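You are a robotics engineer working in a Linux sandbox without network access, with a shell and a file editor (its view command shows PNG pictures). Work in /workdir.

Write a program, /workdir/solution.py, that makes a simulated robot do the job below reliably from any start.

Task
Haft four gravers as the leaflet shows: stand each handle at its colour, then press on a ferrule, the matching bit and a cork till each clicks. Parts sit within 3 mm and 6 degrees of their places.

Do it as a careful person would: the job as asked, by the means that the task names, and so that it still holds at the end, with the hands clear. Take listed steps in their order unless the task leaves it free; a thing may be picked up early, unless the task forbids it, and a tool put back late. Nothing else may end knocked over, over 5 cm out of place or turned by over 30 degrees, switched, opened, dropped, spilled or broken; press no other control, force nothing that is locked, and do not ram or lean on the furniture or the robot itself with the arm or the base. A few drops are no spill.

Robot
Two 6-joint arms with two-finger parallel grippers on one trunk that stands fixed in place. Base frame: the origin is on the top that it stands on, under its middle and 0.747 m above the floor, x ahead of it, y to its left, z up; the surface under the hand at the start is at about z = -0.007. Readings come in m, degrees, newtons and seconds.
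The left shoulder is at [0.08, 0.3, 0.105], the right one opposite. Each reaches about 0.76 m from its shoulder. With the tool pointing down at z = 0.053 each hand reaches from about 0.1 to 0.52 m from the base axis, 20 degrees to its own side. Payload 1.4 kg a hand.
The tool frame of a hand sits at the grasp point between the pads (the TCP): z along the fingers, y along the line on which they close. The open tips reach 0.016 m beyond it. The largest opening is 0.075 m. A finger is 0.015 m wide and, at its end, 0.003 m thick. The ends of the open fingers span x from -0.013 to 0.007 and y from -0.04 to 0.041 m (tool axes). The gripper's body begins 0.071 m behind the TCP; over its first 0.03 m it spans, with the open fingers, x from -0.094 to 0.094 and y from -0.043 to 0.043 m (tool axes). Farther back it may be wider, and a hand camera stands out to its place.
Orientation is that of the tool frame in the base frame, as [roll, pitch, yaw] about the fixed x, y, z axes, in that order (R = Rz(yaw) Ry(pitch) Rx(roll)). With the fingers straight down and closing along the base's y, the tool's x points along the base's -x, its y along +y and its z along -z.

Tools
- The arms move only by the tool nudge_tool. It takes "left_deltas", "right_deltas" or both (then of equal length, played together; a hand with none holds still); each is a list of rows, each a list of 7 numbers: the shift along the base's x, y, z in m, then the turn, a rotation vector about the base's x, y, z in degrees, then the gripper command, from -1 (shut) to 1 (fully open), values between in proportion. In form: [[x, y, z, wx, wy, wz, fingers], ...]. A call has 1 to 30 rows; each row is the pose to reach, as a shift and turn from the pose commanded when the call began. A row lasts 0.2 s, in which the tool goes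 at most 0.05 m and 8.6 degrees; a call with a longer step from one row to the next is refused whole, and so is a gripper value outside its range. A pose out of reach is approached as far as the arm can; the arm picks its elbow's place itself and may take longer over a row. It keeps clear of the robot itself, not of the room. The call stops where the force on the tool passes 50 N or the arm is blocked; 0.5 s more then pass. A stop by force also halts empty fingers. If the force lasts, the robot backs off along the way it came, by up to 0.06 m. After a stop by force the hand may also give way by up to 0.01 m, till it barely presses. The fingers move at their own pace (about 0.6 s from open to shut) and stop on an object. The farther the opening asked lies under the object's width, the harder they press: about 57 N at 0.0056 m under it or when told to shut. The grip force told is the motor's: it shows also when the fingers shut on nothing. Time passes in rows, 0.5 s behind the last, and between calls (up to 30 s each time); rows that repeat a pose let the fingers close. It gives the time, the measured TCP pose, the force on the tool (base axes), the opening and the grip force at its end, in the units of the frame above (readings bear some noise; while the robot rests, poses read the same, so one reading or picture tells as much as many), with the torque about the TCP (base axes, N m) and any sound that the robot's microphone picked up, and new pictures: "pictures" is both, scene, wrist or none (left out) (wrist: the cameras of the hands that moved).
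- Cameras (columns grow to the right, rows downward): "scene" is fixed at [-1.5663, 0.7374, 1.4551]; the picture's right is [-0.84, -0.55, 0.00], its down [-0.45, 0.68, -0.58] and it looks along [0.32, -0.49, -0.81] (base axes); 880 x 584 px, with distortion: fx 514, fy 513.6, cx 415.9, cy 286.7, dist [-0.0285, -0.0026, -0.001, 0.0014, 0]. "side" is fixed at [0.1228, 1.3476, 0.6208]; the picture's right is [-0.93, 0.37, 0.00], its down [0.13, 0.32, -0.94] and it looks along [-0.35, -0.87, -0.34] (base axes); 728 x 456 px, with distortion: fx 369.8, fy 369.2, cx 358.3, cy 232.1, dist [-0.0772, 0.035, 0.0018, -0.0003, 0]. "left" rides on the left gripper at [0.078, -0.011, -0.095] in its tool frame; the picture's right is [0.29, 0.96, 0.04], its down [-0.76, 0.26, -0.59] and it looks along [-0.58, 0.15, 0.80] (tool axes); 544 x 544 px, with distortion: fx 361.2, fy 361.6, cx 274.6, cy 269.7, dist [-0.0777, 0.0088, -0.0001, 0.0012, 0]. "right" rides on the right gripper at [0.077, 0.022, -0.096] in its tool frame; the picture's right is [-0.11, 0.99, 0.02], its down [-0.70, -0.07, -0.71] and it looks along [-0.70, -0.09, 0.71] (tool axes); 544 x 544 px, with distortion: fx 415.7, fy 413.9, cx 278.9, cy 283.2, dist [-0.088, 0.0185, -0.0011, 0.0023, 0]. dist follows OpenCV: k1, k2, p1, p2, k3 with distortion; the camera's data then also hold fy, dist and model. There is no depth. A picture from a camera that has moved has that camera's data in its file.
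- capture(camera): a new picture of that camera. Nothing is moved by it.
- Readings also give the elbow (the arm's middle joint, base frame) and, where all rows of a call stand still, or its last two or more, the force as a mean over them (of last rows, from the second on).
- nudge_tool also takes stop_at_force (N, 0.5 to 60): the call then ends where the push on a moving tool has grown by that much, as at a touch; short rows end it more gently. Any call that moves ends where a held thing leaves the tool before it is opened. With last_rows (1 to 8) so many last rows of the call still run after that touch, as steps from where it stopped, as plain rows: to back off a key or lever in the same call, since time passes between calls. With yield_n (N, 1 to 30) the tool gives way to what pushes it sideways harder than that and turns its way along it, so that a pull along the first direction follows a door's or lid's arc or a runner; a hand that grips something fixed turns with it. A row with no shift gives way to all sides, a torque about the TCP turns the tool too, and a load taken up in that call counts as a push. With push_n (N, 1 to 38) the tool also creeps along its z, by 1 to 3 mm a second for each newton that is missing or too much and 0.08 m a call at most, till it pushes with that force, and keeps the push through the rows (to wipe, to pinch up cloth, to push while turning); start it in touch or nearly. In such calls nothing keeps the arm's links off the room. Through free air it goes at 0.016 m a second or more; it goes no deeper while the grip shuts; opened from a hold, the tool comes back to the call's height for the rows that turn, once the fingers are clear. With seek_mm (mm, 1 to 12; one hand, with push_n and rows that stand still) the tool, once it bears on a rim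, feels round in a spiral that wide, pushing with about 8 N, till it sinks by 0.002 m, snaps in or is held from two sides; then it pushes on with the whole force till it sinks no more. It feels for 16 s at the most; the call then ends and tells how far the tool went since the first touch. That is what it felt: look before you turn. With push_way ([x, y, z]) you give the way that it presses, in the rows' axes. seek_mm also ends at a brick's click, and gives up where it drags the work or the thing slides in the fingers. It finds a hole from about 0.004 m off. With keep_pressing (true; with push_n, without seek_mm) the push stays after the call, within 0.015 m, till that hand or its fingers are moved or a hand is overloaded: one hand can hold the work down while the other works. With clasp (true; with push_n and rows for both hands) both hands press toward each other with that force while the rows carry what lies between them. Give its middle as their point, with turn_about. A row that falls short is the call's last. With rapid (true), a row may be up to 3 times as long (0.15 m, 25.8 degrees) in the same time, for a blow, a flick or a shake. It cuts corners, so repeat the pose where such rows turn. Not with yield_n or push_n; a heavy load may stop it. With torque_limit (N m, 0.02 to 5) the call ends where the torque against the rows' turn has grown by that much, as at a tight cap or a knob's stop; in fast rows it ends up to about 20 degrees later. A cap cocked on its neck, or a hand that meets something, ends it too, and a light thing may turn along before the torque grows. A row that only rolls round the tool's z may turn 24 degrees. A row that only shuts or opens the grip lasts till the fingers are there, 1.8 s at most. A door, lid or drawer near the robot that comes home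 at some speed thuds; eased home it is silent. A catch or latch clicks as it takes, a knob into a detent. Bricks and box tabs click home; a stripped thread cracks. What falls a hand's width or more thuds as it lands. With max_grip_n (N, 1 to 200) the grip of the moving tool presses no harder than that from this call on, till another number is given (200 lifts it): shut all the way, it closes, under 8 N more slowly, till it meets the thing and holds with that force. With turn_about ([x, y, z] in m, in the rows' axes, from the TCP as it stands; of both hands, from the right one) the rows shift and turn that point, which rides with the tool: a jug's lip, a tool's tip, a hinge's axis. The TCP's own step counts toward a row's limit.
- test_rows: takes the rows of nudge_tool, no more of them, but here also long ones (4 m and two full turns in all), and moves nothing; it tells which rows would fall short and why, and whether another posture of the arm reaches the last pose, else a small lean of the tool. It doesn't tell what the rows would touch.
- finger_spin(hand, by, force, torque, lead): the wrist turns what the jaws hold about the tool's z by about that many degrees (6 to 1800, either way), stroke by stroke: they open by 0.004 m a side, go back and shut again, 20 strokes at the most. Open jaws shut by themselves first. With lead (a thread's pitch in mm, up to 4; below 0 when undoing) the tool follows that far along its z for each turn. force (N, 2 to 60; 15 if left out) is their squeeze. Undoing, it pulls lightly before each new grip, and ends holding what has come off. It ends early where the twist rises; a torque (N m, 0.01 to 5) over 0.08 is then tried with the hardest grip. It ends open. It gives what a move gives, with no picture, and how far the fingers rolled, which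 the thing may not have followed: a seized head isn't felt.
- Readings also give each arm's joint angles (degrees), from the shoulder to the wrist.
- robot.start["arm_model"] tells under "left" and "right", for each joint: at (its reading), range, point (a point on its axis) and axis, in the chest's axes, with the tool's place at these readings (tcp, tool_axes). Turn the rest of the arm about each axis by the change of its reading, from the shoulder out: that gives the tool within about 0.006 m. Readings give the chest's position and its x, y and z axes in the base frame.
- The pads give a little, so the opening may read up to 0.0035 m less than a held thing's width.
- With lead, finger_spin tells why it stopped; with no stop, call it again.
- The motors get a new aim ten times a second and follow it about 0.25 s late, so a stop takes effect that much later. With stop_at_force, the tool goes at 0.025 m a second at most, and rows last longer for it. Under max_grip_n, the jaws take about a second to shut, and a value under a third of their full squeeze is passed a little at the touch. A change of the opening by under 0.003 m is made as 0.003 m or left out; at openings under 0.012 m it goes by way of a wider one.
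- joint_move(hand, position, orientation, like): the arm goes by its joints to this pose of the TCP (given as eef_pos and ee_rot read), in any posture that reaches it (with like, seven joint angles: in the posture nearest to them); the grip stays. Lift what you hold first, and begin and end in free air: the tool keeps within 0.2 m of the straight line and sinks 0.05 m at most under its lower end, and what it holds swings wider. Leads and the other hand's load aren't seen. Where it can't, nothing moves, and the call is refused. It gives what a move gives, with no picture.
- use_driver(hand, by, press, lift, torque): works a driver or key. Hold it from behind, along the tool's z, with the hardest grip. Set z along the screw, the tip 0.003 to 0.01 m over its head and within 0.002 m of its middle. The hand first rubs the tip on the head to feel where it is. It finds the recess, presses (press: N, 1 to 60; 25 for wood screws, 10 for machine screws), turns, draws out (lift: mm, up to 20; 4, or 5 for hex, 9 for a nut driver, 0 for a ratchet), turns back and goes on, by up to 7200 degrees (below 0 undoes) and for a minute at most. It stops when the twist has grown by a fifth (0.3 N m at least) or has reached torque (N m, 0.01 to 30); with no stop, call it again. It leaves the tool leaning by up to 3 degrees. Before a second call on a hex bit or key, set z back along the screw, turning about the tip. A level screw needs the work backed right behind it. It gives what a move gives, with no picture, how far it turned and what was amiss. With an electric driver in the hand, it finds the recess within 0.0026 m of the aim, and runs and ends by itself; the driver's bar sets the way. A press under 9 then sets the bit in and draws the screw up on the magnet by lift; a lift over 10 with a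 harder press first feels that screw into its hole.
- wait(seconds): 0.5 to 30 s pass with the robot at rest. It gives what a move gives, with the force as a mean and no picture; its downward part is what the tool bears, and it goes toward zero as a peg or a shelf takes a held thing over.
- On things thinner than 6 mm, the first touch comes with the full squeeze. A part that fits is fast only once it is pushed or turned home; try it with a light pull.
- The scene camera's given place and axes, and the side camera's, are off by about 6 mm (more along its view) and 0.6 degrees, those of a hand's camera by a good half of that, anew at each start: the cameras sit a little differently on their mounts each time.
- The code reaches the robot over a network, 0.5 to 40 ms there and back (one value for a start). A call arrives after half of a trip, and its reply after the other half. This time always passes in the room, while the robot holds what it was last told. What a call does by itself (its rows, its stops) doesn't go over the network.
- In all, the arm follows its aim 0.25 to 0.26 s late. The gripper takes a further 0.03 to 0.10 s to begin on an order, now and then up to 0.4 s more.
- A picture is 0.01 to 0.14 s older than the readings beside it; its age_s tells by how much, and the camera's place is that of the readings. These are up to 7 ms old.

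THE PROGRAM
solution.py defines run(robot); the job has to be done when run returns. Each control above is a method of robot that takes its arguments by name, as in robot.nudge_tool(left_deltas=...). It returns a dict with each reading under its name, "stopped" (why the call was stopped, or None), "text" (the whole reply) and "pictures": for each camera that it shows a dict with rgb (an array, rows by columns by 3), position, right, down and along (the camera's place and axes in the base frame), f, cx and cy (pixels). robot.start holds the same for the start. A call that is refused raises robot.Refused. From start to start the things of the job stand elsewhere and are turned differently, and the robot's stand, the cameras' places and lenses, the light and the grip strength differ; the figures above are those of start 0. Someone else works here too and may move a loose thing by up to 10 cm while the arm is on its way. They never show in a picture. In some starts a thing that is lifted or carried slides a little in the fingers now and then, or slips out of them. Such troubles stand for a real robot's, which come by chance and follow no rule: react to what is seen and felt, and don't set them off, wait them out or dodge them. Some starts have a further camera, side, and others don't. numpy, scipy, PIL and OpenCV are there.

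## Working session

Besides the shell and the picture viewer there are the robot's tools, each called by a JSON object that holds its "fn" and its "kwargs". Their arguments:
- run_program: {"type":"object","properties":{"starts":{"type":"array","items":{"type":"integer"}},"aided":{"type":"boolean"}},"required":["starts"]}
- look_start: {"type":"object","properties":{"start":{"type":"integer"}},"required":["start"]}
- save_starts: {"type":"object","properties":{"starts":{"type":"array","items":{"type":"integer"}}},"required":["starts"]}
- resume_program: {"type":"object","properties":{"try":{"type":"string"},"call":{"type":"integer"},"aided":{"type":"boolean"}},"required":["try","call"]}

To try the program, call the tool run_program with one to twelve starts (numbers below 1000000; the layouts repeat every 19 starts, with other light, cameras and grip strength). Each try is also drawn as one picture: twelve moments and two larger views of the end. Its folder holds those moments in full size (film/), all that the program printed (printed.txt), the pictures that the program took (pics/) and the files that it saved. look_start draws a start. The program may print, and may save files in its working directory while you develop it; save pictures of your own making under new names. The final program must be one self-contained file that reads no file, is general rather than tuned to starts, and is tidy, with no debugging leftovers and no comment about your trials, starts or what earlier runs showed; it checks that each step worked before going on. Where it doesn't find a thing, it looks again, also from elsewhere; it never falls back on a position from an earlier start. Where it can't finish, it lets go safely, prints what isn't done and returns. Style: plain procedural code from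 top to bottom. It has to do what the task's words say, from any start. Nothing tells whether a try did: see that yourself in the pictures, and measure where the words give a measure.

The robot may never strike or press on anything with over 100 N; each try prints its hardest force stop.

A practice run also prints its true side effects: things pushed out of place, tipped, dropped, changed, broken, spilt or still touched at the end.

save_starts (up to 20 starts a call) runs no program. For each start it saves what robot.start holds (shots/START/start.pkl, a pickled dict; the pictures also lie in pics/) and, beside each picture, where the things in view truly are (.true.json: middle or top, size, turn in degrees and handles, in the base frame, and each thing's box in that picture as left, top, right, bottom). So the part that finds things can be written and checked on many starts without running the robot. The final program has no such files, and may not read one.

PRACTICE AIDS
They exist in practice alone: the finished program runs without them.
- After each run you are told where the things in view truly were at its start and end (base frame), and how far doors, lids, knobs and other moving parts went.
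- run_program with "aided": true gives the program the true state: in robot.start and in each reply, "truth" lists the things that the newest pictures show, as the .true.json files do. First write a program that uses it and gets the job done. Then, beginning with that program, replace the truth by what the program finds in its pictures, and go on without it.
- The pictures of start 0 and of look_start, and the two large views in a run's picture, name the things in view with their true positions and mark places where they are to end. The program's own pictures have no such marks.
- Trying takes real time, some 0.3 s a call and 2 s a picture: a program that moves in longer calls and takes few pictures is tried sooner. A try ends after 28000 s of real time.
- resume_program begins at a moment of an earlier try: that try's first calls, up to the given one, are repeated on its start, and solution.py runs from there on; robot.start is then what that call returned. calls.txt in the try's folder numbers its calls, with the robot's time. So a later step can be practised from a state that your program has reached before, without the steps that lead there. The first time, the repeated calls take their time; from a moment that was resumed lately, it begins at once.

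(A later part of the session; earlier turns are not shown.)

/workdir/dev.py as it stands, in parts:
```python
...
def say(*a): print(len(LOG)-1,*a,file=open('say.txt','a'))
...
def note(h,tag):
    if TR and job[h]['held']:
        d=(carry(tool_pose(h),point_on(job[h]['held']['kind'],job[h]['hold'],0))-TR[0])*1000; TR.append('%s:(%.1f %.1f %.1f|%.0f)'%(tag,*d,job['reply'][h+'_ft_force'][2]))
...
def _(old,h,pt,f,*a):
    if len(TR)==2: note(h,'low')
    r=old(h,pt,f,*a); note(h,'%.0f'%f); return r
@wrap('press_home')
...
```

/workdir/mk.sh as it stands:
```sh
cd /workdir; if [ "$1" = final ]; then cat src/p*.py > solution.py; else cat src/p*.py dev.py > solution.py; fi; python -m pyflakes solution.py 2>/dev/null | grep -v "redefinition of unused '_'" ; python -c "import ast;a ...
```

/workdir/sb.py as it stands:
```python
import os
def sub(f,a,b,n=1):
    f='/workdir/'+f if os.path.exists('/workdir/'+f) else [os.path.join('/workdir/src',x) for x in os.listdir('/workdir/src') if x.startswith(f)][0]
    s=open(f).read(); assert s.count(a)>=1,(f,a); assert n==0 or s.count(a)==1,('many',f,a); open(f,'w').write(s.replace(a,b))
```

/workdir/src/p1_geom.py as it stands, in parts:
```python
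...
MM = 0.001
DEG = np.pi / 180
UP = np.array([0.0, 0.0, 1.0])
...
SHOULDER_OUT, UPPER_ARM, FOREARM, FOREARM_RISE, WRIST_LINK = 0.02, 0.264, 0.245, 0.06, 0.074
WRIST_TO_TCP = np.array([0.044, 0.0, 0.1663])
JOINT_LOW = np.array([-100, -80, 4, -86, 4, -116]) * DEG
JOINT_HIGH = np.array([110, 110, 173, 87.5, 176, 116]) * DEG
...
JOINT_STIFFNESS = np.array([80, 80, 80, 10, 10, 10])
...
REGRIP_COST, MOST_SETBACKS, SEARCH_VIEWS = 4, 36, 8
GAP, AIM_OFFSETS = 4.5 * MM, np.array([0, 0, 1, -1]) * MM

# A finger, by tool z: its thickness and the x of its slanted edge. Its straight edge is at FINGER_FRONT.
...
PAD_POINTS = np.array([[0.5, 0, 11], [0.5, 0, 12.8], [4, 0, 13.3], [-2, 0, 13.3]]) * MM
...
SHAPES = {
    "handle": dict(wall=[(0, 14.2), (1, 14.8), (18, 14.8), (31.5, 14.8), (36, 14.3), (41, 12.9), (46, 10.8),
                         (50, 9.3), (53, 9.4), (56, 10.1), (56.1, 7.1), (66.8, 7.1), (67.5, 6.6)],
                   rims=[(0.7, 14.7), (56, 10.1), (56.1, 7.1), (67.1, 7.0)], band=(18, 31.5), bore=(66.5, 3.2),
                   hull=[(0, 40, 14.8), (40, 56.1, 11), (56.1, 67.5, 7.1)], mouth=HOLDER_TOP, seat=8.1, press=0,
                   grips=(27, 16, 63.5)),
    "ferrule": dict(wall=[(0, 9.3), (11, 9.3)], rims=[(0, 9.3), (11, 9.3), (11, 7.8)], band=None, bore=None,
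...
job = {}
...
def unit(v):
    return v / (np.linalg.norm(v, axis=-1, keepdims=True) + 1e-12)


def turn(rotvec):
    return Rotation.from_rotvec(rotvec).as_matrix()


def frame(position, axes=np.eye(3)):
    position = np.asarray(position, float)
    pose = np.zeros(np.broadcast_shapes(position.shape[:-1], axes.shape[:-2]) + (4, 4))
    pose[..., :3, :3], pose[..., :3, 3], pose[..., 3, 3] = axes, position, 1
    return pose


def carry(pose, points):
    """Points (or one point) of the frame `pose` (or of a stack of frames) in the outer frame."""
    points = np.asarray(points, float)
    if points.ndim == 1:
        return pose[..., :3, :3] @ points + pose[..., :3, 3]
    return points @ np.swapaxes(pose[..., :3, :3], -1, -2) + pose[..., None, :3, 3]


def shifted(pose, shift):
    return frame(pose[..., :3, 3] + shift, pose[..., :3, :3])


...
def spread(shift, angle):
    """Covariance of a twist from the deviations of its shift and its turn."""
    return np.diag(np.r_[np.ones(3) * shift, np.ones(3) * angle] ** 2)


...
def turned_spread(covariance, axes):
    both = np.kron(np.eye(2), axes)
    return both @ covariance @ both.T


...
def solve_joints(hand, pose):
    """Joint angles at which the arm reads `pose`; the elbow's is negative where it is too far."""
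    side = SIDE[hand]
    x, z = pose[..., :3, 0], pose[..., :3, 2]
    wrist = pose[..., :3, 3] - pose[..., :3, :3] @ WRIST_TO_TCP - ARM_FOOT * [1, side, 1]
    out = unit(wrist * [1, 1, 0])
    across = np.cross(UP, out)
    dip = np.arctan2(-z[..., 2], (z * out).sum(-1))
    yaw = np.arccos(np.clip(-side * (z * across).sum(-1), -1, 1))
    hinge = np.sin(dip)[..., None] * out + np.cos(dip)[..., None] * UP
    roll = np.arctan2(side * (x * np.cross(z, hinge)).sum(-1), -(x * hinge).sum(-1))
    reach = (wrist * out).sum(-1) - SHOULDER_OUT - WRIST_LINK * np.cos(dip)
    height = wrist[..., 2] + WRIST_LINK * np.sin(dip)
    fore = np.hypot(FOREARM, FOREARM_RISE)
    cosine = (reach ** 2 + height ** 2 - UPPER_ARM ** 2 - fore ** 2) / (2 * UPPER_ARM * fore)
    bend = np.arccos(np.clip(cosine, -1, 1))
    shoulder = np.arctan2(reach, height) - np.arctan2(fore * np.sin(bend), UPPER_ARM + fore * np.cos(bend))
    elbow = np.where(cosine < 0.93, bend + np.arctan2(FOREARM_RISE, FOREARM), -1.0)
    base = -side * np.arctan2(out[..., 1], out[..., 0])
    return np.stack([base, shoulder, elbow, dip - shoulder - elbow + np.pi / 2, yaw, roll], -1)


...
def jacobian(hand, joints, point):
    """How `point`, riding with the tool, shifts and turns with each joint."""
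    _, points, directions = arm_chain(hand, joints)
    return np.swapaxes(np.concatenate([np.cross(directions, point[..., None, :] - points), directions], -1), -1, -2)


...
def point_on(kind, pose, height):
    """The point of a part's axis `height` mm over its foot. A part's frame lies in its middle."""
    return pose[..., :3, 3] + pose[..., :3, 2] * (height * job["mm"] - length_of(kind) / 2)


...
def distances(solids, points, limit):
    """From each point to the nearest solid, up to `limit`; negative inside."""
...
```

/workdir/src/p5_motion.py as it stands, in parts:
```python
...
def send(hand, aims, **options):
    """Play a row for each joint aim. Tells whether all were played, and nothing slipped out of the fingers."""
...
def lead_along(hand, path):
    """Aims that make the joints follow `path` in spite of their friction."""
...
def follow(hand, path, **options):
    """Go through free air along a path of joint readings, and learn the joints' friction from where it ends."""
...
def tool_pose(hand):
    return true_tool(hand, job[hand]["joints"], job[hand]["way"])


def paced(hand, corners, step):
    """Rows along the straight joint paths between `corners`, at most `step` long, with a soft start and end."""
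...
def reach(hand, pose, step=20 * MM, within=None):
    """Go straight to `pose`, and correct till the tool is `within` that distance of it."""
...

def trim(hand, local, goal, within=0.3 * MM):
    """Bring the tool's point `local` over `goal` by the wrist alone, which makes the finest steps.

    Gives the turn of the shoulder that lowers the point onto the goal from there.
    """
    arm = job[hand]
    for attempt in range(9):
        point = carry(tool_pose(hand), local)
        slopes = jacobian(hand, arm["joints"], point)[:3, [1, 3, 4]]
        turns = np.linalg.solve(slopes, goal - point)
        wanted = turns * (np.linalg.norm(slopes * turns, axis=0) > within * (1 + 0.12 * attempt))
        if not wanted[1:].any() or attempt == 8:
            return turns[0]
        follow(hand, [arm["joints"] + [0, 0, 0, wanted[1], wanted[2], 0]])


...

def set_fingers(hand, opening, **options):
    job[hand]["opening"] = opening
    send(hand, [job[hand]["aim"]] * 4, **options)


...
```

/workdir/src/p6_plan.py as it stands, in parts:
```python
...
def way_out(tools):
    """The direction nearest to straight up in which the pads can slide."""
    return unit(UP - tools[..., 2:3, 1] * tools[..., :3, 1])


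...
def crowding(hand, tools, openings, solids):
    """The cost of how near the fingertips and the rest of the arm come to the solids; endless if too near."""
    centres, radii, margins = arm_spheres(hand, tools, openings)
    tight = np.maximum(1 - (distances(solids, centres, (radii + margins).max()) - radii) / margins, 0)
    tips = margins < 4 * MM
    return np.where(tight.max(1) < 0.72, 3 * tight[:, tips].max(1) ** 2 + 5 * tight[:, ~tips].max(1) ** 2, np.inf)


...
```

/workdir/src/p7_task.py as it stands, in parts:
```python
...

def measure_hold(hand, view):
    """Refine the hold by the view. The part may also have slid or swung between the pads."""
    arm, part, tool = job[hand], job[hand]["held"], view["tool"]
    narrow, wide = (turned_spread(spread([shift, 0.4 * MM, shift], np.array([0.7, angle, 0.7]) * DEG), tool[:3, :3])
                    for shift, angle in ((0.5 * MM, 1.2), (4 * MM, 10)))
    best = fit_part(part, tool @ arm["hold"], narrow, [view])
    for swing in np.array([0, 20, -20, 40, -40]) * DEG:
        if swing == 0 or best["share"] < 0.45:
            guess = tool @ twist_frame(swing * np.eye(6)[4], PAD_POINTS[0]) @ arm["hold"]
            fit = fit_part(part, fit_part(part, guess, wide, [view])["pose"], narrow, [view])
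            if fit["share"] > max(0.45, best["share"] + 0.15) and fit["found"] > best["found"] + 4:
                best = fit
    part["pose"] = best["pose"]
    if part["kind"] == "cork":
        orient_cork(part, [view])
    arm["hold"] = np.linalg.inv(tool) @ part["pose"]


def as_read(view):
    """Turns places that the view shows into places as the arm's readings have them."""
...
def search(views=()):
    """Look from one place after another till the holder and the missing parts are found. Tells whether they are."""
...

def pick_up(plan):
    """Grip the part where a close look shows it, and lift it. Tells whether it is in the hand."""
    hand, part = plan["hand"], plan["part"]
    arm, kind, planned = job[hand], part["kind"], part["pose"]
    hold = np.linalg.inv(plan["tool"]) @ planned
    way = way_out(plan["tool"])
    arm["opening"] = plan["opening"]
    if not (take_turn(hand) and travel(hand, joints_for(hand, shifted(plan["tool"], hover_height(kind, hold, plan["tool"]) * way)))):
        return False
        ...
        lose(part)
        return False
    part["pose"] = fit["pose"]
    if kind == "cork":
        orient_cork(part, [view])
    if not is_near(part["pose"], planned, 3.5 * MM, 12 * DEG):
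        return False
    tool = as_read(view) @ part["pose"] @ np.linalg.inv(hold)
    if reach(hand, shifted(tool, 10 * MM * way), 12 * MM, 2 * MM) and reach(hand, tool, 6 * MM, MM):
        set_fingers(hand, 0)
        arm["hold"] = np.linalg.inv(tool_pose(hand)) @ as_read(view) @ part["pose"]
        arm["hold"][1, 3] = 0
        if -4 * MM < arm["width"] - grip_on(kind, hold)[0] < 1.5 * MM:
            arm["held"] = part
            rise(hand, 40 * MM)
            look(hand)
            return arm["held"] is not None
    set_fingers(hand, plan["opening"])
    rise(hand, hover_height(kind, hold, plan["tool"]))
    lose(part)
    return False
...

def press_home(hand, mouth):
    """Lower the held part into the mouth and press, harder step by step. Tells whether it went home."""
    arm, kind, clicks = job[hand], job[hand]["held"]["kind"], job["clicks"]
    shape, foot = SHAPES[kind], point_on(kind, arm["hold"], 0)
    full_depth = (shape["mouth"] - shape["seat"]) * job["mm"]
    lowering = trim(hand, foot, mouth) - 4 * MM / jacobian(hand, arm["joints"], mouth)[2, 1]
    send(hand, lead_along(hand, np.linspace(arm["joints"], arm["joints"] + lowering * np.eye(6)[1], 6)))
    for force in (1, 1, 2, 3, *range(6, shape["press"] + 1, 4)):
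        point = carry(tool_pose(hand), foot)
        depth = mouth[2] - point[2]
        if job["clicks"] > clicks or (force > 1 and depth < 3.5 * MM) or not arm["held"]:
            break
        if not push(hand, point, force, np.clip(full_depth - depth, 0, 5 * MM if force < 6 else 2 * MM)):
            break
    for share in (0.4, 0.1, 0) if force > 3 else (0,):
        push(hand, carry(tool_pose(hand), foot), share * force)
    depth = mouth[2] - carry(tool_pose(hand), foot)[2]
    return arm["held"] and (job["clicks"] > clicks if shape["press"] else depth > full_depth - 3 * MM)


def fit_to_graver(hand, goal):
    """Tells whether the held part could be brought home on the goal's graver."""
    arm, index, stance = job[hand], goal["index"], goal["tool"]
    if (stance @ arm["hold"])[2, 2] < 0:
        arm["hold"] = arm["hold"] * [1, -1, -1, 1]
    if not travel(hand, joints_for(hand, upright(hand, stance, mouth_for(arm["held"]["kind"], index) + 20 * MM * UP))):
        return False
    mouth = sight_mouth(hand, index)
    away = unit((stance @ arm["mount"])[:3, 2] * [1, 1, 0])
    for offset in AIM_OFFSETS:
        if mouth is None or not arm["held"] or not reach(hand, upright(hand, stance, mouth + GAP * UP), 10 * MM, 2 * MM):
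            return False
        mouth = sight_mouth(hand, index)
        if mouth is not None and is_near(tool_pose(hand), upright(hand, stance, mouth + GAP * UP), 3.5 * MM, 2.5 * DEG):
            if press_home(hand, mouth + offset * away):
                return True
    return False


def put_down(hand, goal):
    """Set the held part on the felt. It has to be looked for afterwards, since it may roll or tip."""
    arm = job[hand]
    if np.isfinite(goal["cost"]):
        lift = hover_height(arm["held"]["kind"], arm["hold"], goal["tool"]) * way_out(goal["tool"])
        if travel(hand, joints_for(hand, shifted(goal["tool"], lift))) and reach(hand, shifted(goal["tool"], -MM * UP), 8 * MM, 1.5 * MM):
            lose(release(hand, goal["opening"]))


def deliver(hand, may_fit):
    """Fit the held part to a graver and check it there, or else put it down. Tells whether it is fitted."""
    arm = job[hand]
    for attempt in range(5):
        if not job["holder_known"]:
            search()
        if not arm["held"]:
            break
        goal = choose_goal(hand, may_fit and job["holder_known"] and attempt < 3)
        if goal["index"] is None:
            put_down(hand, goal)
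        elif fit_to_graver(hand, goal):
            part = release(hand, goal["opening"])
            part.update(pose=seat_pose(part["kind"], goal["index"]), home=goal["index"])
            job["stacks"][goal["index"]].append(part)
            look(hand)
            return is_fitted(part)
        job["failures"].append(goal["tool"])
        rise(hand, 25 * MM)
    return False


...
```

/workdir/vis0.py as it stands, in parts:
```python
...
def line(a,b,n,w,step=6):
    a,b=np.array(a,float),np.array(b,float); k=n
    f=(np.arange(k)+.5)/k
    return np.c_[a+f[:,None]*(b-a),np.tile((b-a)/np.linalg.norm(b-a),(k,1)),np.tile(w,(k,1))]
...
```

```bash
cd /workdir && python - <<'E'
from sb import sub
sub('p1','[-100, -80, 4, -86, 4, -116]','[-100, -80, 32, -86, 4, -116]')
sub('p1','''reads `pose`; the elbow's is negative where it is too far."""''','''reads `pose`; the elbow's is out of range where that is too far."""''')
sub('p1','np.where(cosine < 0.93, bend + np.arctan2(FOREARM_RISE, FOREARM), -1.0)','bend + np.arctan2(FOREARM_RISE, FOREARM)')
sub('p1','grips=(27, 16, 63.5)','grips=(29, 16, 63.5)')
sub('p1','GAP, AIM_OFFSETS = 4.5 * MM, np.array([0, 0, 1, -1]) * MM\n','''GAP = 6 * MM
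# Where to aim a part that has not gone in, along and across the camera's view.
AIM_OFFSETS = np.array([[0, 0], [0, 0], [0.7, 0], [-0.7, 0], [0, 0.5], [0, -0.5]]) * MM
''')
s=open('src/p5_motion.py').read()
a=s.index('def trim('); b=s.index('def set_fingers')
s=s[:a]+'''def trim(hand, local, goal, within):
    """Bring the tool's point `local` over `goal` by the wrist, which makes the finest steps."""
    arm = job[hand]
    for attempt in range(8):
        point = carry(tool_pose(hand), local)
        slopes = jacobian(hand, arm["joints"], point)[:3] * [0, 1, 0, 1, 1, 0]
        turns = np.linalg.solve(slopes.T @ slopes + 0.015 ** 2 * np.eye(6), slopes.T @ (goal - point))
        height, turns[1] = -slopes[2, 1] * turns[1], 0
        turns *= np.linalg.norm(slopes * turns, axis=0) > within * (1 + 0.12 * attempt)
        if not turns.any():
            return
        if height < 2.5 * MM:
            turns[1] = (GAP - height) / slopes[2, 1]
        follow(hand, [arm["joints"] + turns])


def lower(hand, local, height):
    """Lower the tool's point `local` to this height by the shoulder alone, which keeps it on its line."""
    joints, point = job[hand]["joints"], carry(tool_pose(hand), local)
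    angle = (height - point[2]) / min(jacobian(hand, joints, point)[2, 1], -0.1)
    aims = lead_along(hand, np.linspace(joints, joints + angle * np.eye(6)[1], 7)[1:])
    return send(hand, aims + aims[-1:])


def push(hand, point, force, shift=np.zeros(3)):
    """Press straight down with `force` at `point`, as it would be after this shift."""
    arm = job[hand]
    slopes = jacobian(hand, arm["joints"], point)
    per_metre = np.linalg.inv(slopes)[:, :3]
    aim = (arm["joints"] + arm["bias"] + per_metre @ shift - force * slopes[2] / JOINT_STIFFNESS
           + arm["lag"] * np.tanh(2 * per_metre @ unit(shift - 3 * MM * UP * (force > 0))))
    aims = paced(hand, [arm["aim"], np.clip(aim, JOINT_LOW, JOINT_HIGH)], 12 * MM)
    return send(hand, [*aims, aims[-1], aims[-1]])


'''+s[b:]
open('src/p5_motion.py','w').write(s)
s=open('src/p7_task.py').read()
a=s.index('def press_home('); b=s.index('def fit_to_graver')
s=s[:a]+'''def bear_down(hand, foot, mouth, force, sink=0.0):
    """Press the held part's foot on, and steer it back if it leans off the graver's line. Gives its depth."""
    point = carry(tool_pose(hand), foot)
    aside = (point - mouth) * [1, 1, 0]
    back = 0.7 * max(np.linalg.norm(aside) - (0.8 + 0.15 * force) * MM, 0)
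    push(hand, point, force, -back * unit(aside) - sink * UP)
    return mouth[2] - carry(tool_pose(hand), foot)[2]


def press_home(hand, mouth):
    """Lower the held part into the mouth and press, harder step by step. Tells whether it went home."""
    arm, kind, clicks = job[hand], job[hand]["held"]["kind"], job["clicks"]
    shape, foot = SHAPES[kind], point_on(kind, arm["hold"], 0)
    depth, full_depth = 0, (shape["mouth"] - shape["seat"]) * job["mm"]
    trim(hand, foot, mouth, 0.3 * MM)
    lower(hand, foot, mouth[2] - 3.5 * MM)
    for force in (1, 1, 2, 3, *range(6, shape["press"] + 1, 4)):
        depth = bear_down(hand, foot, mouth, force, np.clip(full_depth - depth, 0, 5 * MM if force < 6 else 2 * MM))
        if job["clicks"] > clicks or depth < 2.5 * MM or job["reply"]["stopped"] or not arm["held"]:
            break
    for share in (0.4, 0.1, 0) if force > 3 else (0,):
        depth = bear_down(hand, foot, mouth, share * force)
    return arm["held"] and (job["clicks"] > clicks if shape["press"] else depth > full_depth - 3 * MM)


'''+s[b:]
open('src/p7_task.py','w').write(s)
sub('p7','''    for offset in AIM_OFFSETS:''','''    for along, across in AIM_OFFSETS * (1 + 0.5 * attempt):''')
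sub('p7','''mouth + offset * away):''','''mouth + along * away + across * np.cross(UP, away)):''')
sub('p7','def fit_to_graver(hand, goal):','def fit_to_graver(hand, goal, attempt):')
sub('p7','elif fit_to_graver(hand, goal):','elif fit_to_graver(hand, goal, attempt):')
sub('p7','3.5 * MM, 2.5 * DEG):','4.5 * MM, 2.5 * DEG):')
sub('p7','''    if reach(hand, shifted(tool, 10 * MM * way), 12 * MM, 2 * MM) and reach(hand, tool, 6 * MM, MM):
        set_fingers(hand, 0)
        arm["hold"] = np.linalg.inv(tool_pose(hand)) @ as_read(view) @ part["pose"]
        arm["hold"][1, 3] = 0
''','''    if descend(hand, tool):
        set_fingers(hand, 0)
        arm["hold"] = np.linalg.inv(tool_pose(hand)) @ as_read(view) @ part["pose"]
''')
sub('p7','''def pick_up(plan):''','''def descend(hand, tool):
    """Come down exactly onto this pose of the tool."""
    goal = carry(tool, PAD_POINTS[0])
    if not reach(hand, shifted(tool, GAP * way_out(tool)), 10 * MM, 3 * MM):
        return False
    trim(hand, PAD_POINTS[0], goal, 0.6 * MM)
    return all(carry(tool_pose(hand), PAD_POINTS[0])[2] < goal[2] + MM or lower(hand, PAD_POINTS[0], goal[2]) for _ in range(2))


def pick_up(plan):''')
sub('p7','reach(hand, shifted(goal["tool"], -MM * UP), 8 * MM, 1.5 * MM):','descend(hand, shifted(goal["tool"], -1.5 * MM * UP)):')
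sub('p7','''def measure_hold(hand, view):''','''def centred(hold):
    """The nearest hold that lies squarely between the pads."""
    axis = hold[:3, 2]
    square = unit(axis * ([0, 1, 0] if abs(axis[1]) > 0.7 else [1, 0, 1]))
    return frame(hold[:3, 3] * [1, 0, 1], turn(np.cross(axis, square)) @ hold[:3, :3])


def measure_hold(hand, view):''')
sub('p7','''    arm, part, tool = job[hand], job[hand]["held"], view["tool"]
    narrow, wide = (turned_spread(spread([shift, 0.4 * MM, shift], np.array([0.7, angle, 0.7]) * DEG), tool[:3, :3])''','''    part, hold, tool = job[hand]["held"], centred(job[hand]["hold"]), view["tool"]
    narrow, wide = (turned_spread(spread([shift, 0.2 * MM, shift], np.array([0.6, angle, 0.6]) * DEG), tool[:3, :3])''')
sub('p7','tool @ arm["hold"], narrow','tool @ hold, narrow')
sub('p7','PAD_POINTS[0]) @ arm["hold"]','PAD_POINTS[0]) @ hold')
sub('p7','''    arm["hold"] = np.linalg.inv(tool) @ part["pose"]


def as_read''','''    job[hand]["hold"] = np.linalg.inv(tool) @ part["pose"]


def as_read''')
sub('p6','''    tight = np.maximum(1 - (distances(solids, centres, (radii + margins).max()) - radii) / margins, 0)
    tips = margins < 4 * MM
    return np.where(tight.max(1) < 0.72, 3 * tight[:, tips].max(1) ** 2 + 5 * tight[:, ~tips].max(1) ** 2, np.inf)''','''    lack = margins + radii - distances(solids, centres, (radii + margins).max())
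    tight, tips = np.maximum(lack / margins, 0), margins < 4 * MM
    costs = 2 * tight[:, tips].max(1) ** 2 + 5 * tight[:, ~tips].max(1) ** 2 + np.maximum(lack[:, tips].max(1) / (8 * MM) + 0.5, 0) ** 2
    return np.where(tight.max(1) < 0.72, costs, np.inf)''')
sub('dev.py',"""r=old(h,pt,f,*a); note(h,'%.0f'%f); return r""","""r=old(h,pt,f,*a); note(h,'%.0f%s'%(f,'*'*('heard' in job['reply']))); return r""")
E
sh mk.sh
cat > st.py <<'E'
import sys,glob,re
for d in sorted(glob.glob('/workdir/runs/%s_*'%sys.argv[1]),key=lambda d:int(d.split('start')[-1])):
    try: T=open(d+'/say.txt').read()
    except: print(d,'no log'); continue
    c=lambda k:T.count(k); end=[l for l in T.split('\n') if ' END ' in l]
    jam={}; kind=''
    for l in T.split('\n'):
        m=re.search(r' PICK (?:\w+ )?(handle|ferrule|bit|cork)',l)
        if m: kind=m[1][0]
        if ' JAM ' in l: jam[kind]=jam.get(kind,0)+1
    print(d.split('start')[-1].rjust(6),end[0] if end else '-',' '.join('%s:%d'%(n,c(k)) for n,k in (('CRASH','CRASH'),('pickfail','PICK FAILED'),('lose','LOSE'),('down','goal None'),('early','EARLY'),('thud','thud'),('slip','left the tool'),('stop','stopped in'),('oor','out of reach'),('noroute','NO ROUTE'),('noplan','NO PLAN'),('reachf','REACH FAILED'),('hlost','HOLDER LOST')) if c(k)),'jam',jam)
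E
```

```text
1887 solution.py
```

{"fn": "run_program", "kwargs": {"starts": [1,2,3,4,5,6,7,8,9]}}

```text
start 1: the program ran to its end; ended at 1051 s after 642 calls; force stops 0; side effects: none; picture: runs/010_start1/film.png
truly, at the start (base frame, m): red banded handle middle [0.295, 0.151, 0.041], turned -77.0 degrees; blue banded handle middle [0.238, 0.072, 0.041], turned 100.0 degrees; green banded handle middle [0.346, 0.163, 0.041], turned -77.0 degrees; yellow banded handle middle [0.244, 0.139, 0.041], turned -77.0 degrees; brass ferrule middle [0.195, 0.047, 0.014], turned -57.0 degrees; red banded bit middle [0.328, -0.23, 0.056], turned -77.0 degrees; cork guard middle [0.406, 0.115, 0.005], turned 12.0 degrees; blue banded bit middle [0.43, -0.207, 0.056], turned -77.0 degrees; cork guard middle [0.29, 0.1, 0.016], turned 96.0 degrees; green banded bit middle [0.278, -0.241, 0.056], turned 8.0 degrees; cork guard middle [0.486, -0.264, 0.005], turned -28.0 degrees; yellow banded bit middle [0.383, -0.24, 0.054], turned 74.0 degrees; cork guard middle [0.443, -0.052, 0.005], turned 175.0 degrees; graver parts board middle [0.312, -0.039, 0.012], turned -77.0 degrees; iron hafting holder middle [0.312, -0.039, 0.02], turned -77.0 degrees; graver leaflet middle [0.569, -0.031, 0.129], turned -77.0 degrees
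truly, at the end (base frame, m): red banded handle middle [0.299, 0.037, 0.049], turned -63.0 degrees; blue banded handle middle [0.31, -0.013, 0.049], turned 57.0 degrees; green banded handle middle [0.322, -0.064, 0.049], turned -107.0 degrees; yellow banded handle middle [0.334, -0.114, 0.049], turned -108.0 degrees; red banded bit middle [0.299, 0.037, 0.11], turned -109.0 degrees; cork guard middle [0.322, -0.064, 0.15], turned 52.0 degrees; blue banded bit middle [0.31, -0.013, 0.11], turned -77.0 degrees; cork guard middle [0.334, -0.115, 0.15], turned 149.0 degrees; green banded bit middle [0.322, -0.064, 0.11], turned 53.0 degrees; cork guard middle [0.31, -0.013, 0.15], turned 163.0 degrees; yellow banded bit middle [0.334, -0.114, 0.111], turned 104.0 degrees; cork guard middle [0.299, 0.037, 0.15], turned 63.0 degrees; address label middle [0.219, 0.319, -0.186], turned -77.0 degrees; graver parts board middle [0.312, -0.039, 0.012], turned -77.0 degrees; iron hafting holder middle [0.312, -0.04, 0.02], turned -77.0 degrees; label feeder middle [0.245, 0.325, -0.224], turned -77.0 degrees
All four gravers are hafted.

start 2: the program ran to its end; ended at 878 s after 519 calls; force stops 0; side effects: none; picture: runs/010_start2/film.png
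truly, at the start (base frame, m): red banded handle middle [0.344, 0.122, 0.04], turned 41.0 degrees; blue banded handle middle [0.199, 0.195, 0.04], turned -86.0 degrees; green banded handle middle [0.351, 0.206, 0.04], turned -86.0 degrees; yellow banded handle middle [0.25, 0.199, 0.04], turned -86.0 degrees; red banded bit middle [0.276, -0.17, 0.054], turned 13.0 degrees; cork guard middle [0.284, 0.158, 0.015], turned 120.0 degrees; blue banded bit middle [0.33, -0.19, 0.052], turned -46.0 degrees; cork guard middle [0.192, 0.137, 0.015], turned 113.0 degrees; green banded bit middle [0.225, -0.174, 0.054], turned 34.0 degrees; cork guard middle [0.369, -0.004, 0.018], turned -86.0 degrees; yellow banded bit middle [0.378, -0.163, 0.054], turned 137.0 degrees; cork guard middle [0.439, -0.024, 0.004], turned 71.0 degrees; iron hafting holder middle [0.288, 0.016, 0.019], turned -86.0 degrees; graver leaflet middle [0.565, -0.025, 0.129], turned -85.0 degrees; graver parts board middle [0.288, 0.016, 0.011], turned -86.0 degrees; label feeder middle [0.278, 0.386, -0.224], turned -86.0 degrees
truly, at the end (base frame, m): red banded handle middle [0.287, 0.093, 0.047], turned 25.0 degrees; blue banded handle middle [0.292, 0.042, 0.047], turned -145.0 degrees; green banded handle middle [0.295, -0.009, 0.047], turned -115.0 degrees; yellow banded handle middle [0.299, -0.059, 0.047], turned -116.0 degrees; red banded bit middle [0.287, 0.093, 0.107], turned -17.0 degrees; cork guard middle [0.291, 0.042, 0.146], turned -164.0 degrees; blue banded bit middle [0.292, 0.042, 0.107], turned -30.0 degrees; cork guard middle [0.287, 0.093, 0.146], turned 74.0 degrees; brass ferrule middle [0.295, -0.009, 0.074], turned -57.0 degrees; green banded bit middle [0.295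, -0.009, 0.107], turned 19.0 degrees; cork guard middle [0.299, -0.059, 0.146], turned -87.0 degrees; brass ferrule middle [0.299, -0.059, 0.074], turned -55.0 degrees; yellow banded bit middle [0.299, -0.059, 0.107], turned 107.0 degrees; cork guard middle [0.295, -0.009, 0.146], turned 165.0 degrees; iron hafting holder middle [0.288, 0.016, 0.019], turned -86.0 degrees; label feeder middle [0.278, 0.386, -0.224], turned -86.0 degrees
All four gravers are hafted.

start 3: the program ran to its end; ended at 1125 s after 648 calls; force stops 0; side effects: none; picture: runs/010_start3/film.png
truly, at the start (base frame, m): red banded handle middle [0.273, 0.117, 0.04], turned -87.0 degrees; blue banded handle middle [0.168, 0.111, 0.04], turned -87.0 degrees; green banded handle middle [0.355, 0.079, 0.04], turned 19.0 degrees; yellow banded handle middle [0.22, 0.114, 0.04], turned -87.0 degrees; red banded bit middle [0.242, -0.266, 0.055], turned -32.0 degrees; cork guard middle [0.334, 0.009, 0.018], turned -87.0 degrees; blue banded bit middle [0.347, -0.26, 0.055], turned -87.0 degrees; cork guard middle [0.272, 0.068, 0.015], turned 79.0 degrees; green banded bit middle [0.295, -0.263, 0.055], turned -35.0 degrees; brass ferrule middle [0.186, -0.157, 0.012], turned -87.0 degrees; yellow banded bit middle [0.167, -0.268, 0.053], turned 159.0 degrees; cork guard middle [0.364, -0.066, 0.015], turned -179.0 degrees; graver parts board middle [0.257, -0.074, 0.011], turned -87.0 degrees; iron hafting holder middle [0.257, -0.074, 0.019], turned -87.0 degrees; graver leaflet middle [0.532, -0.045, 0.128], turned -90.0 degrees; red tape gun middle [0.374, -0.403, -0.234], turned 15.0 degrees
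truly, at the end (base frame, m): red banded handle middle [0.257, 0.005, 0.048], turned -103.0 degrees; blue banded handle middle [0.26, -0.048, 0.048], turned -72.0 degrees; green banded handle middle [0.264, -0.1, 0.048], turned -13.0 degrees; yellow banded handle middle [0.267, -0.152, 0.048], turned -102.0 degrees; red banded bit middle [0.258, 0.004, 0.11], turned 13.0 degrees; blue banded bit middle [0.26, -0.048, 0.11], turned -41.0 degrees; cork guard middle [0.258, 0.004, 0.15], turned -153.0 degrees; yellow banded bit middle [0.267, -0.152, 0.11], turned -128.0 degrees; cork guard middle [0.26, -0.048, 0.15], turned 167.0 degrees; graver parts board middle [0.258, -0.074, 0.011], turned -87.0 degrees; iron hafting holder middle [0.258, -0.074, 0.019], turned -87.0 degrees; label feeder middle [0.252, 0.296, -0.225], turned -87.0 degrees; red tape gun middle [0.374, -0.403, -0.234], turned 15.0 degrees; graver leaflet middle [0.532, -0.045, 0.128], turned -90.0 degrees; order board middle [0.321, 0.3, -0.269], turned -87.0 degrees
All four gravers are hafted.

start 4: the program ran to its end; ended at 2153 s after 897 calls; force stops 0; side effects: none; picture: runs/010_start4/film.png
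truly, at the start (base frame, m): red banded handle middle [0.242, 0.2, 0.038], turned 156.0 degrees; blue banded handle middle [0.348, 0.2, 0.038], turned -101.0 degrees; green banded handle middle [0.423, 0.342, 0.007], turned -37.0 degrees; yellow banded handle middle [0.299, 0.249, 0.038], turned -101.0 degrees; brass ferrule middle [0.23, 0.151, 0.01], turned -101.0 degrees; red banded bit middle [0.278, -0.148, 0.052], turned 1.0 degrees; cork guard middle [0.382, 0.121, 0.016], turned -101.0 degrees; brass ferrule middle [0.22, 0.1, 0.01], turned -101.0 degrees; blue banded bit middle [0.328, -0.139, 0.053], turned -101.0 degrees; cork guard middle [0.371, 0.07, 0.016], turned -101.0 degrees; brass ferrule middle [0.21, 0.05, 0.01], turned -101.0 degrees; green banded bit middle [0.176, -0.109, 0.053], turned -156.0 degrees; cork guard middle [0.309, -0.22, 0.002], turned 30.0 degrees; brass ferrule middle [0.2, -0.001, 0.01], turned -101.0 degrees; yellow banded bit middle [0.226, -0.119, 0.053], turned -89.0 degrees; cork guard middle [0.395, -0.118, 0.002], turned 171.0 degrees
truly, at the end (base frame, m): red banded handle middle [0.309, 0.136, 0.045], turned 157.0 degrees; blue banded handle middle [0.299, 0.085, 0.045], turned -132.0 degrees; green banded handle middle [0.289, 0.035, 0.045], turned -48.0 degrees; yellow banded handle middle [0.278, -0.016, 0.045], turned -146.0 degrees; brass ferrule middle [0.309, 0.136, 0.072], turned -71.0 degrees; red banded bit middle [0.309, 0.136, 0.106], turned -15.0 degrees; cork guard middle [0.309, 0.136, 0.146], turned -56.0 degrees; brass ferrule middle [0.299, 0.085, 0.072], turned -87.0 degrees; blue banded bit middle [0.299, 0.085, 0.106], turned -41.0 degrees; cork guard middle [0.299, 0.085, 0.146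], turned -40.0 degrees; brass ferrule middle [0.289, 0.035, 0.072], turned -73.0 degrees; green banded bit middle [0.289, 0.035, 0.106], turned -96.0 degrees; cork guard middle [0.278, -0.016, 0.146], turned -74.0 degrees; brass ferrule middle [0.278, -0.016, 0.072], turned -86.0 degrees; yellow banded bit middle [0.278, -0.016, 0.106], turned -45.0 degrees; cork guard middle [0.289, 0.035, 0.146], turned -178.0 degrees
All four gravers are hafted.

start 5: the program ran to its end; ended at 855 s after 509 calls; force stops 0; side effects: none; picture: runs/010_start5/film.png
truly, at the start (base frame, m): red banded handle middle [0.361, 0.185, 0.035], turned -96.0 degrees; blue banded handle middle [0.258, 0.195, 0.035], turned -96.0 degrees; green banded handle middle [0.386, 0.127, 0.035], turned 59.0 degrees; yellow banded handle middle [0.31, 0.19, 0.035], turned -96.0 degrees; red banded bit middle [0.272, -0.185, 0.05], turned -141.0 degrees; blue banded bit middle [0.375, -0.196, 0.05], turned 153.0 degrees; green banded bit middle [0.22, -0.18, 0.05], turned -27.0 degrees; cork guard middle [0.361, -0.259, -0.002], turned -37.0 degrees; yellow banded bit middle [0.323, -0.19, 0.05], turned -96.0 degrees; cork guard middle [0.427, -0.233, -0.002], turned -87.0 degrees; graver parts board middle [0.316, 0.0, 0.006], turned -96.0 degrees; iron hafting holder middle [0.316, 0.0, 0.014], turned -96.0 degrees; label feeder middle [0.37, 0.366, -0.23], turned -96.0 degrees; graver leaflet middle [0.59, 0.002, 0.123], turned -90.0 degrees; teal lamp box middle [0.478, 0.305, -0.238], turned -96.0 degrees; red bell box middle [0.488, 0.404, -0.23], turned -96.0 degrees
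truly, at the end (base frame, m): red banded handle middle [0.329, 0.076, 0.042], turned -127.0 degrees; blue banded handle middle [0.323, 0.025, 0.042], turned -125.0 degrees; green banded handle middle [0.318, -0.027, 0.042], turned 45.0 degrees; yellow banded handle middle [0.313, -0.079, 0.042], turned -126.0 degrees; brass ferrule middle [0.329, 0.076, 0.069], turned -163.0 degrees; red banded bit middle [0.329, 0.077, 0.103], turned -172.0 degrees; brass ferrule middle [0.323, 0.025, 0.069], turned -64.0 degrees; blue banded bit middle [0.324, 0.025, 0.103], turned 153.0 degrees; cork guard middle [0.313, -0.078, 0.143], turned 171.0 degrees; brass ferrule middle [0.318, -0.027, 0.069], turned -64.0 degrees; green banded bit middle [0.318, -0.027, 0.103], turned -58.0 degrees; cork guard middle [0.33, 0.078, 0.143], turned 165.0 degrees; brass ferrule middle [0.313, -0.079, 0.069], turned -97.0 degrees; yellow banded bit middle [0.313, -0.079, 0.103], turned -127.0 degrees; cork guard middle [0.324, 0.025, 0.143], turned 179.0 degrees; iron hafting holder middle [0.316, 0.0, 0.014], turned -96.0 degrees
All four gravers are hafted.

start 6: the program ran to its end; ended at 1060 s after 650 calls; force stops 0; side effects: none; picture: runs/010_start6/film.png
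truly, at the start (base frame, m): red banded handle middle [0.288, 0.12, 0.039], turned -84.0 degrees; blue banded handle middle [0.253, 0.067, 0.039], turned 13.0 degrees; green banded handle middle [0.364, 0.091, 0.039], turned 159.0 degrees; yellow banded handle middle [0.19, 0.067, 0.039], turned -136.0 degrees; red banded bit middle [0.33, -0.261, 0.054], turned 107.0 degrees; cork guard middle [0.355, 0.014, 0.017], turned -84.0 degrees; blue banded bit middle [0.277, -0.267, 0.054], turned -98.0 degrees; cork guard middle [0.361, -0.038, 0.017], turned -84.0 degrees; green banded bit middle [0.382, -0.255, 0.054], turned 137.0 degrees; cork guard middle [0.424, -0.154, 0.002], turned -38.0 degrees; cork guard middle [0.413, -0.052, 0.002], turned -163.0 degrees; graver leaflet middle [0.552, -0.088, 0.126], turned -82.0 degrees; graver parts board middle [0.283, -0.073, 0.009], turned -84.0 degrees; iron hafting holder middle [0.283, -0.073, 0.018], turned -84.0 degrees; red bell box middle [0.366, 0.358, -0.227], turned -84.0 degrees; label feeder middle [0.258, 0.296, -0.227], turned -84.0 degrees
truly, at the end (base frame, m): red banded handle middle [0.28, 0.006, 0.046], turned -99.0 degrees; blue banded handle middle [0.285, -0.047, 0.046], turned -3.0 degrees; green banded handle middle [0.291, -0.099, 0.046], turned 131.0 degrees; yellow banded handle middle [0.297, -0.152, 0.046], turned -136.0 degrees; red banded bit middle [0.279, 0.006, 0.109], turned 179.0 degrees; cork guard middle [0.297, -0.151, 0.149], turned 171.0 degrees; blue banded bit middle [0.285, -0.047, 0.109], turned -55.0 degrees; cork guard middle [0.291, -0.099, 0.149], turned -174.0 degrees; green banded bit middle [0.291, -0.099, 0.109], turned -178.0 degrees; cork guard middle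 [0.285, -0.047, 0.149], turned 164.0 degrees; yellow banded bit middle [0.297, -0.152, 0.108], turned -100.0 degrees; cork guard middle [0.279, 0.007, 0.149], turned 179.0 degrees; graver parts board middle [0.283, -0.073, 0.009], turned -84.0 degrees; iron hafting holder middle [0.283, -0.073, 0.018], turned -84.0 degrees; label feeder middle [0.258, 0.296, -0.227], turned -84.0 degrees; red bell box middle [0.366, 0.358, -0.227], turned -84.0 degrees
truly, parts that move: brown carton back bottom flap turns from 90 (shut) to 0 (open) degrees: 0 at the start, 0 to 0 on the way, 0 at the end; brown carton left bottom flap turns from 90 (shut) to 0 (open) degrees: 0 at the start, 0 to 0 on the way, 0 at the end; brown carton front bottom flap turns from 90 (shut) to 0 (open) degrees: 0 at the start, 0 to 0 on the way, 0 at the end
All four gravers are hafted.

start 7: the program ran to its end; ended at 1054 s after 623 calls; force stops 0; side effects: none; picture: runs/010_start7/film.png
truly, at the start (base frame, m): red banded handle middle [0.298, 0.14, 0.039], turned -76.0 degrees; blue banded handle middle [0.228, 0.083, 0.039], turned 9.0 degrees; green banded handle middle [0.349, 0.153, 0.039], turned -76.0 degrees; yellow banded handle middle [0.247, 0.127, 0.039], turned -76.0 degrees; red banded bit middle [0.342, -0.24, 0.054], turned -76.0 degrees; cork guard middle [0.378, 0.114, 0.013], turned 173.0 degrees; brass ferrule middle [0.24, -0.044, 0.011], turned -76.0 degrees; blue banded bit middle [0.443, -0.215, 0.054], turned -38.0 degrees; cork guard middle [0.332, 0.097, 0.013], turned -122.0 degrees; brass ferrule middle [0.253, -0.094, 0.011], turned -76.0 degrees; green banded bit middle [0.291, -0.253, 0.054], turned -137.0 degrees;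 cork guard middle [0.479, -0.177, 0.002], turned -155.0 degrees; brass ferrule middle [0.266, -0.145, 0.011], turned -76.0 degrees; yellow banded bit middle [0.392, -0.228, 0.054], turned 15.0 degrees; cork guard middle [0.471, -0.015, 0.002], turned 109.0 degrees; graver parts board middle [0.32, -0.05, 0.01], turned -76.0 degrees
truly, at the end (base frame, m): red banded handle middle [0.305, 0.027, 0.046], turned -118.0 degrees; blue banded handle middle [0.318, -0.024, 0.046], turned 24.0 degrees; green banded handle middle [0.331, -0.074, 0.046], turned -106.0 degrees; yellow banded handle middle [0.344, -0.125, 0.046], turned -88.0 degrees; red banded bit middle [0.305, 0.027, 0.108], turned 0.0 degrees; cork guard middle [0.344, -0.125, 0.148], turned -106.0 degrees; brass ferrule middle [0.305, 0.027, 0.074], turned -46.0 degrees; blue banded bit middle [0.318, -0.024, 0.108], turned -6.0 degrees; cork guard middle [0.318, -0.024, 0.148], turned 136.0 degrees; brass ferrule middle [0.344, -0.125, 0.074], turned -162.0 degrees; green banded bit middle [0.331, -0.074, 0.108], turned -108.0 degrees; cork guard middle [0.331, -0.074, 0.148], turned 166.0 degrees; brass ferrule middle [0.331, -0.074, 0.074], turned -45.0 degrees; yellow banded bit middle [0.344, -0.125, 0.108], turned 31.0 degrees; cork guard middle [0.305, 0.027, 0.148], turned -163.0 degrees; graver parts board middle [0.32, -0.05, 0.01], turned -76.0 degrees
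All four gravers are hafted.

start 8: the program ran to its end; ended at 969 s after 567 calls; force stops 0; side effects: none; picture: runs/010_start8/film.png
truly, at the start (base frame, m): red banded handle middle [0.356, 0.17, 0.042], turned -90.0 degrees; blue banded handle middle [0.2, 0.143, 0.031], turned -67.0 degrees; green banded handle middle [0.407, 0.17, 0.042], turned -90.0 degrees; yellow banded handle middle [0.305, 0.17, 0.042], turned -90.0 degrees; red banded bit middle [0.408, -0.201, 0.057], turned 35.0 degrees; cork guard middle [0.415, 0.132, 0.018], turned 93.0 degrees; cork guard middle [0.391, 0.1, 0.018], turned 178.0 degrees; green banded bit middle [0.357, -0.201, 0.057], turned -160.0 degrees; cork guard middle [0.458, -0.044, 0.006], turned 84.0 degrees; cork guard middle [0.471, -0.208, 0.006], turned 139.0 degrees; graver parts board middle [0.331, -0.016, 0.014], turned -90.0 degrees; iron hafting holder middle [0.331, -0.016, 0.022], turned -90.0 degrees; graver leaflet middle [0.612, 0.026, 0.131], turned -92.0 degrees; label feeder middle [0.346, 0.354, -0.222], turned -90.0 degrees; red bell box middle [0.46, 0.405, -0.222], turned -90.0 degrees; red tape gun middle [0.381, -0.385, -0.23], turned 0.0 degrees
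truly, at the end (base frame, m): red banded handle middle [0.335, 0.061, 0.049], turned -119.0 degrees; blue banded handle middle [0.335, 0.01, 0.049], turned -97.0 degrees; green banded handle middle [0.335, -0.041, 0.049], turned -119.0 degrees; yellow banded handle middle [0.336, -0.092, 0.049], turned -121.0 degrees; brass ferrule middle [0.335, -0.041, 0.076], turned 49.0 degrees; red banded bit middle [0.336, 0.061, 0.11], turned -25.0 degrees; cork guard middle [0.336, -0.092, 0.149], turned -105.0 degrees; brass ferrule middle [0.336, -0.092, 0.076], turned -60.0 degrees; blue banded bit middle [0.336, 0.01, 0.11], turned -167.0 degrees; cork guard middle [0.336, 0.009, 0.149], turned 180.0 degrees; green banded bit middle [0.336, -0.041, 0.11], turned -87.0 degrees; cork guard middle [0.336, 0.06, 0.149], turned 76.0 degrees; yellow banded bit middle [0.336, -0.092, 0.11], turned -132.0 degrees; cork guard middle [0.336, -0.041, 0.149], turned -178.0 degrees; graver parts board middle [0.331, -0.016, 0.014], turned -90.0 degrees; iron hafting holder middle [0.331, -0.016, 0.022], turned -90.0 degrees
truly, parts that move: brown carton left bottom flap turns from 90 (shut) to 0 (open) degrees: 0 at the start, 0 to 0 on the way, 0 at the end; brown carton front bottom flap turns from 90 (shut) to 0 (open) degrees: 0 at the start, 0 to 0 on the way, 0 at the end
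All four gravers are hafted.

start 9: the program ran to its end; ended at 913 s after 521 calls; force stops 0; side effects: none; picture: runs/010_start9/film.png
truly, at the start (base frame, m): red banded handle middle [0.295, 0.251, 0.045], turned -86.0 degrees; green banded handle middle [0.349, 0.256, 0.045], turned -86.0 degrees; yellow banded handle middle [0.24, 0.247, 0.045], turned -86.0 degrees; red banded bit middle [0.193, -0.163, 0.058], turned -66.0 degrees; cork guard middle [0.37, 0.201, 0.018], turned 87.0 degrees; brass ferrule middle [0.201, 0.072, 0.016], turned -86.0 degrees; blue banded bit middle [0.27, -0.151, 0.061], turned -4.0 degrees; cork guard middle [0.332, 0.184, 0.018], turned -177.0 degrees; brass ferrule middle [0.205, 0.017, 0.016], turned -86.0 degrees; green banded bit middle [0.38, -0.142, 0.061], turned -54.0 degrees; brass ferrule middle [0.209, -0.038, 0.016], turned -86.0 degrees; yellow banded bit middle [0.325, -0.147, 0.061], turned -86.0 degrees; cork guard middle [0.416, -0.217, 0.007], turned -133.0 degrees; iron hafting holder middle [0.283, 0.05, 0.023], turned -86.0 degrees; graver leaflet middle [0.57, 0.046, 0.131], turned -87.0 degrees; graver parts board middle [0.283, 0.05, 0.015], turned -86.0 degrees
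truly, at the end (base frame, m): red banded handle middle [0.281, 0.133, 0.053], turned -146.0 degrees; blue banded handle middle [0.285, 0.078, 0.053], turned -76.0 degrees; green banded handle middle [0.289, 0.023, 0.053], turned -146.0 degrees; yellow banded handle middle [0.294, -0.032, 0.053], turned -102.0 degrees; brass ferrule middle [0.281, 0.133, 0.082], turned -53.0 degrees; red banded bit middle [0.281, 0.133, 0.118], turned 11.0 degrees; cork guard middle [0.285, 0.078, 0.16], turned -149.0 degrees; brass ferrule middle [0.285, 0.078, 0.082], turned -101.0 degrees; blue banded bit middle [0.285, 0.078, 0.118], turned 56.0 degrees; brass ferrule middle [0.289, 0.023, 0.082], turned -102.0 degrees; green banded bit middle [0.29, 0.023, 0.118], turned -10.0 degrees; cork guard middle [0.29, 0.023, 0.16], turned -158.0 degrees; brass ferrule middle [0.294, -0.032, 0.082], turned -86.0 degrees; yellow banded bit middle [0.294, -0.031, 0.118], turned -12.0 degrees; cork guard middle [0.294, -0.031, 0.16], turned -75.0 degrees; iron hafting holder middle [0.283, 0.05, 0.023], turned -86.0 degrees
All four gravers are hafted.
```

```bash
cd /workdir && cp -r src bak/src_d && python st.py 010; grep -h "LOSE\|thud\|left the tool\|NO \|EARLY\|FAILED\|out of reach" runs/010_start{1,2,3,5,6,7,8,9}/say.txt /dev/null -H | sed 's/runs.010_start//; s/.say.txt//' | cut -c1-150 | head -70
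```

```text
     1 642 END 1050.6 [4, 4, 4, 4] cpu 101 pickfail:1 lose:2 down:1 early:1 slip:1 stop:1 reachf:1 jam {'f': 3, 'b': 4, 'c': 1}
     2 519 END 878.1 [4, 4, 4, 4] cpu 80 pickfail:1 lose:1 jam {'f': 6}
     3 648 END 1124.8 [4, 4, 4, 4] cpu 163 pickfail:4 lose:4 down:1 oor:1 reachf:1 jam {'h': 2, 'f': 7, 'b': 1}
     4 897 END 2153.0 [4, 4, 4, 4] cpu 715 pickfail:1 lose:5 down:4 jam {'f': 1, 'c': 20}
     5 509 END 854.6 [4, 4, 4, 4] cpu 79  jam {'f': 2}
     6 650 END 1060.2 [4, 4, 4, 4] cpu 95 pickfail:1 lose:1 down:1 jam {'f': 4, 'b': 9}
     7 623 END 1053.7 [4, 4, 4, 4] cpu 99 pickfail:1 lose:1 jam {'f': 8}
     8 567 END 969.5 [4, 4, 4, 4] cpu 95 pickfail:1 lose:2 down:1 jam {'f': 3, 'b': 1}
     9 521 END 912.8 [4, 4, 4, 4] cpu 92 lose:1 down:1 jam {'f': 2}
1:30 EARLY
1:49 LOSE cork [71 49  8]
1:224    !! ['stopped in row 5 (right hand): the held thing left the tool; the commanded pose is now the measured one']
1:224 LOSE ferrule [-76 -27  43]
1:224   REACH FAILED [ 50.3   4.6 112.2  55.2  82.8 -38.4]
1:225  PICK FAILED 0.0 
2:156 LOSE ferrule [-74  77   5]
2:156  PICK FAILED 0.0296 
3:282 LOSE ferrule [-76  25   4]
3:282  PICK FAILED 0.0304 
3:455  PICK FAILED 0.0204 
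3:458    !! ["right hand out of reach, approached as far as the arm can: row 4 (row 4: the arm would meet the robot's body; "]
3:458   REACH FAILED [ 17.2 -40.3 130.   76.7  87.8  -3.2]
3:460 LOSE yellow bit [-103 -187   47]
3:460  PICK FAILED 0.0204 
3:588 LOSE cork [130 -58  -3]
3:588  PICK FAILED 0.0277 
3:612 LOSE cork [-23 172   8]
6:307  PICK FAILED 0.021 
6:617 LOSE cork [-22 175   9]
7:134 LOSE ferrule [-76 -26   6]
7:134  PICK FAILED 0.0298 
8:435 LOSE cork [128 -29  -3]
8:435  PICK FAILED 0.0282 
8:536 LOSE cork [-23 168   7]
9:490 LOSE cork [-25 181   9]
```

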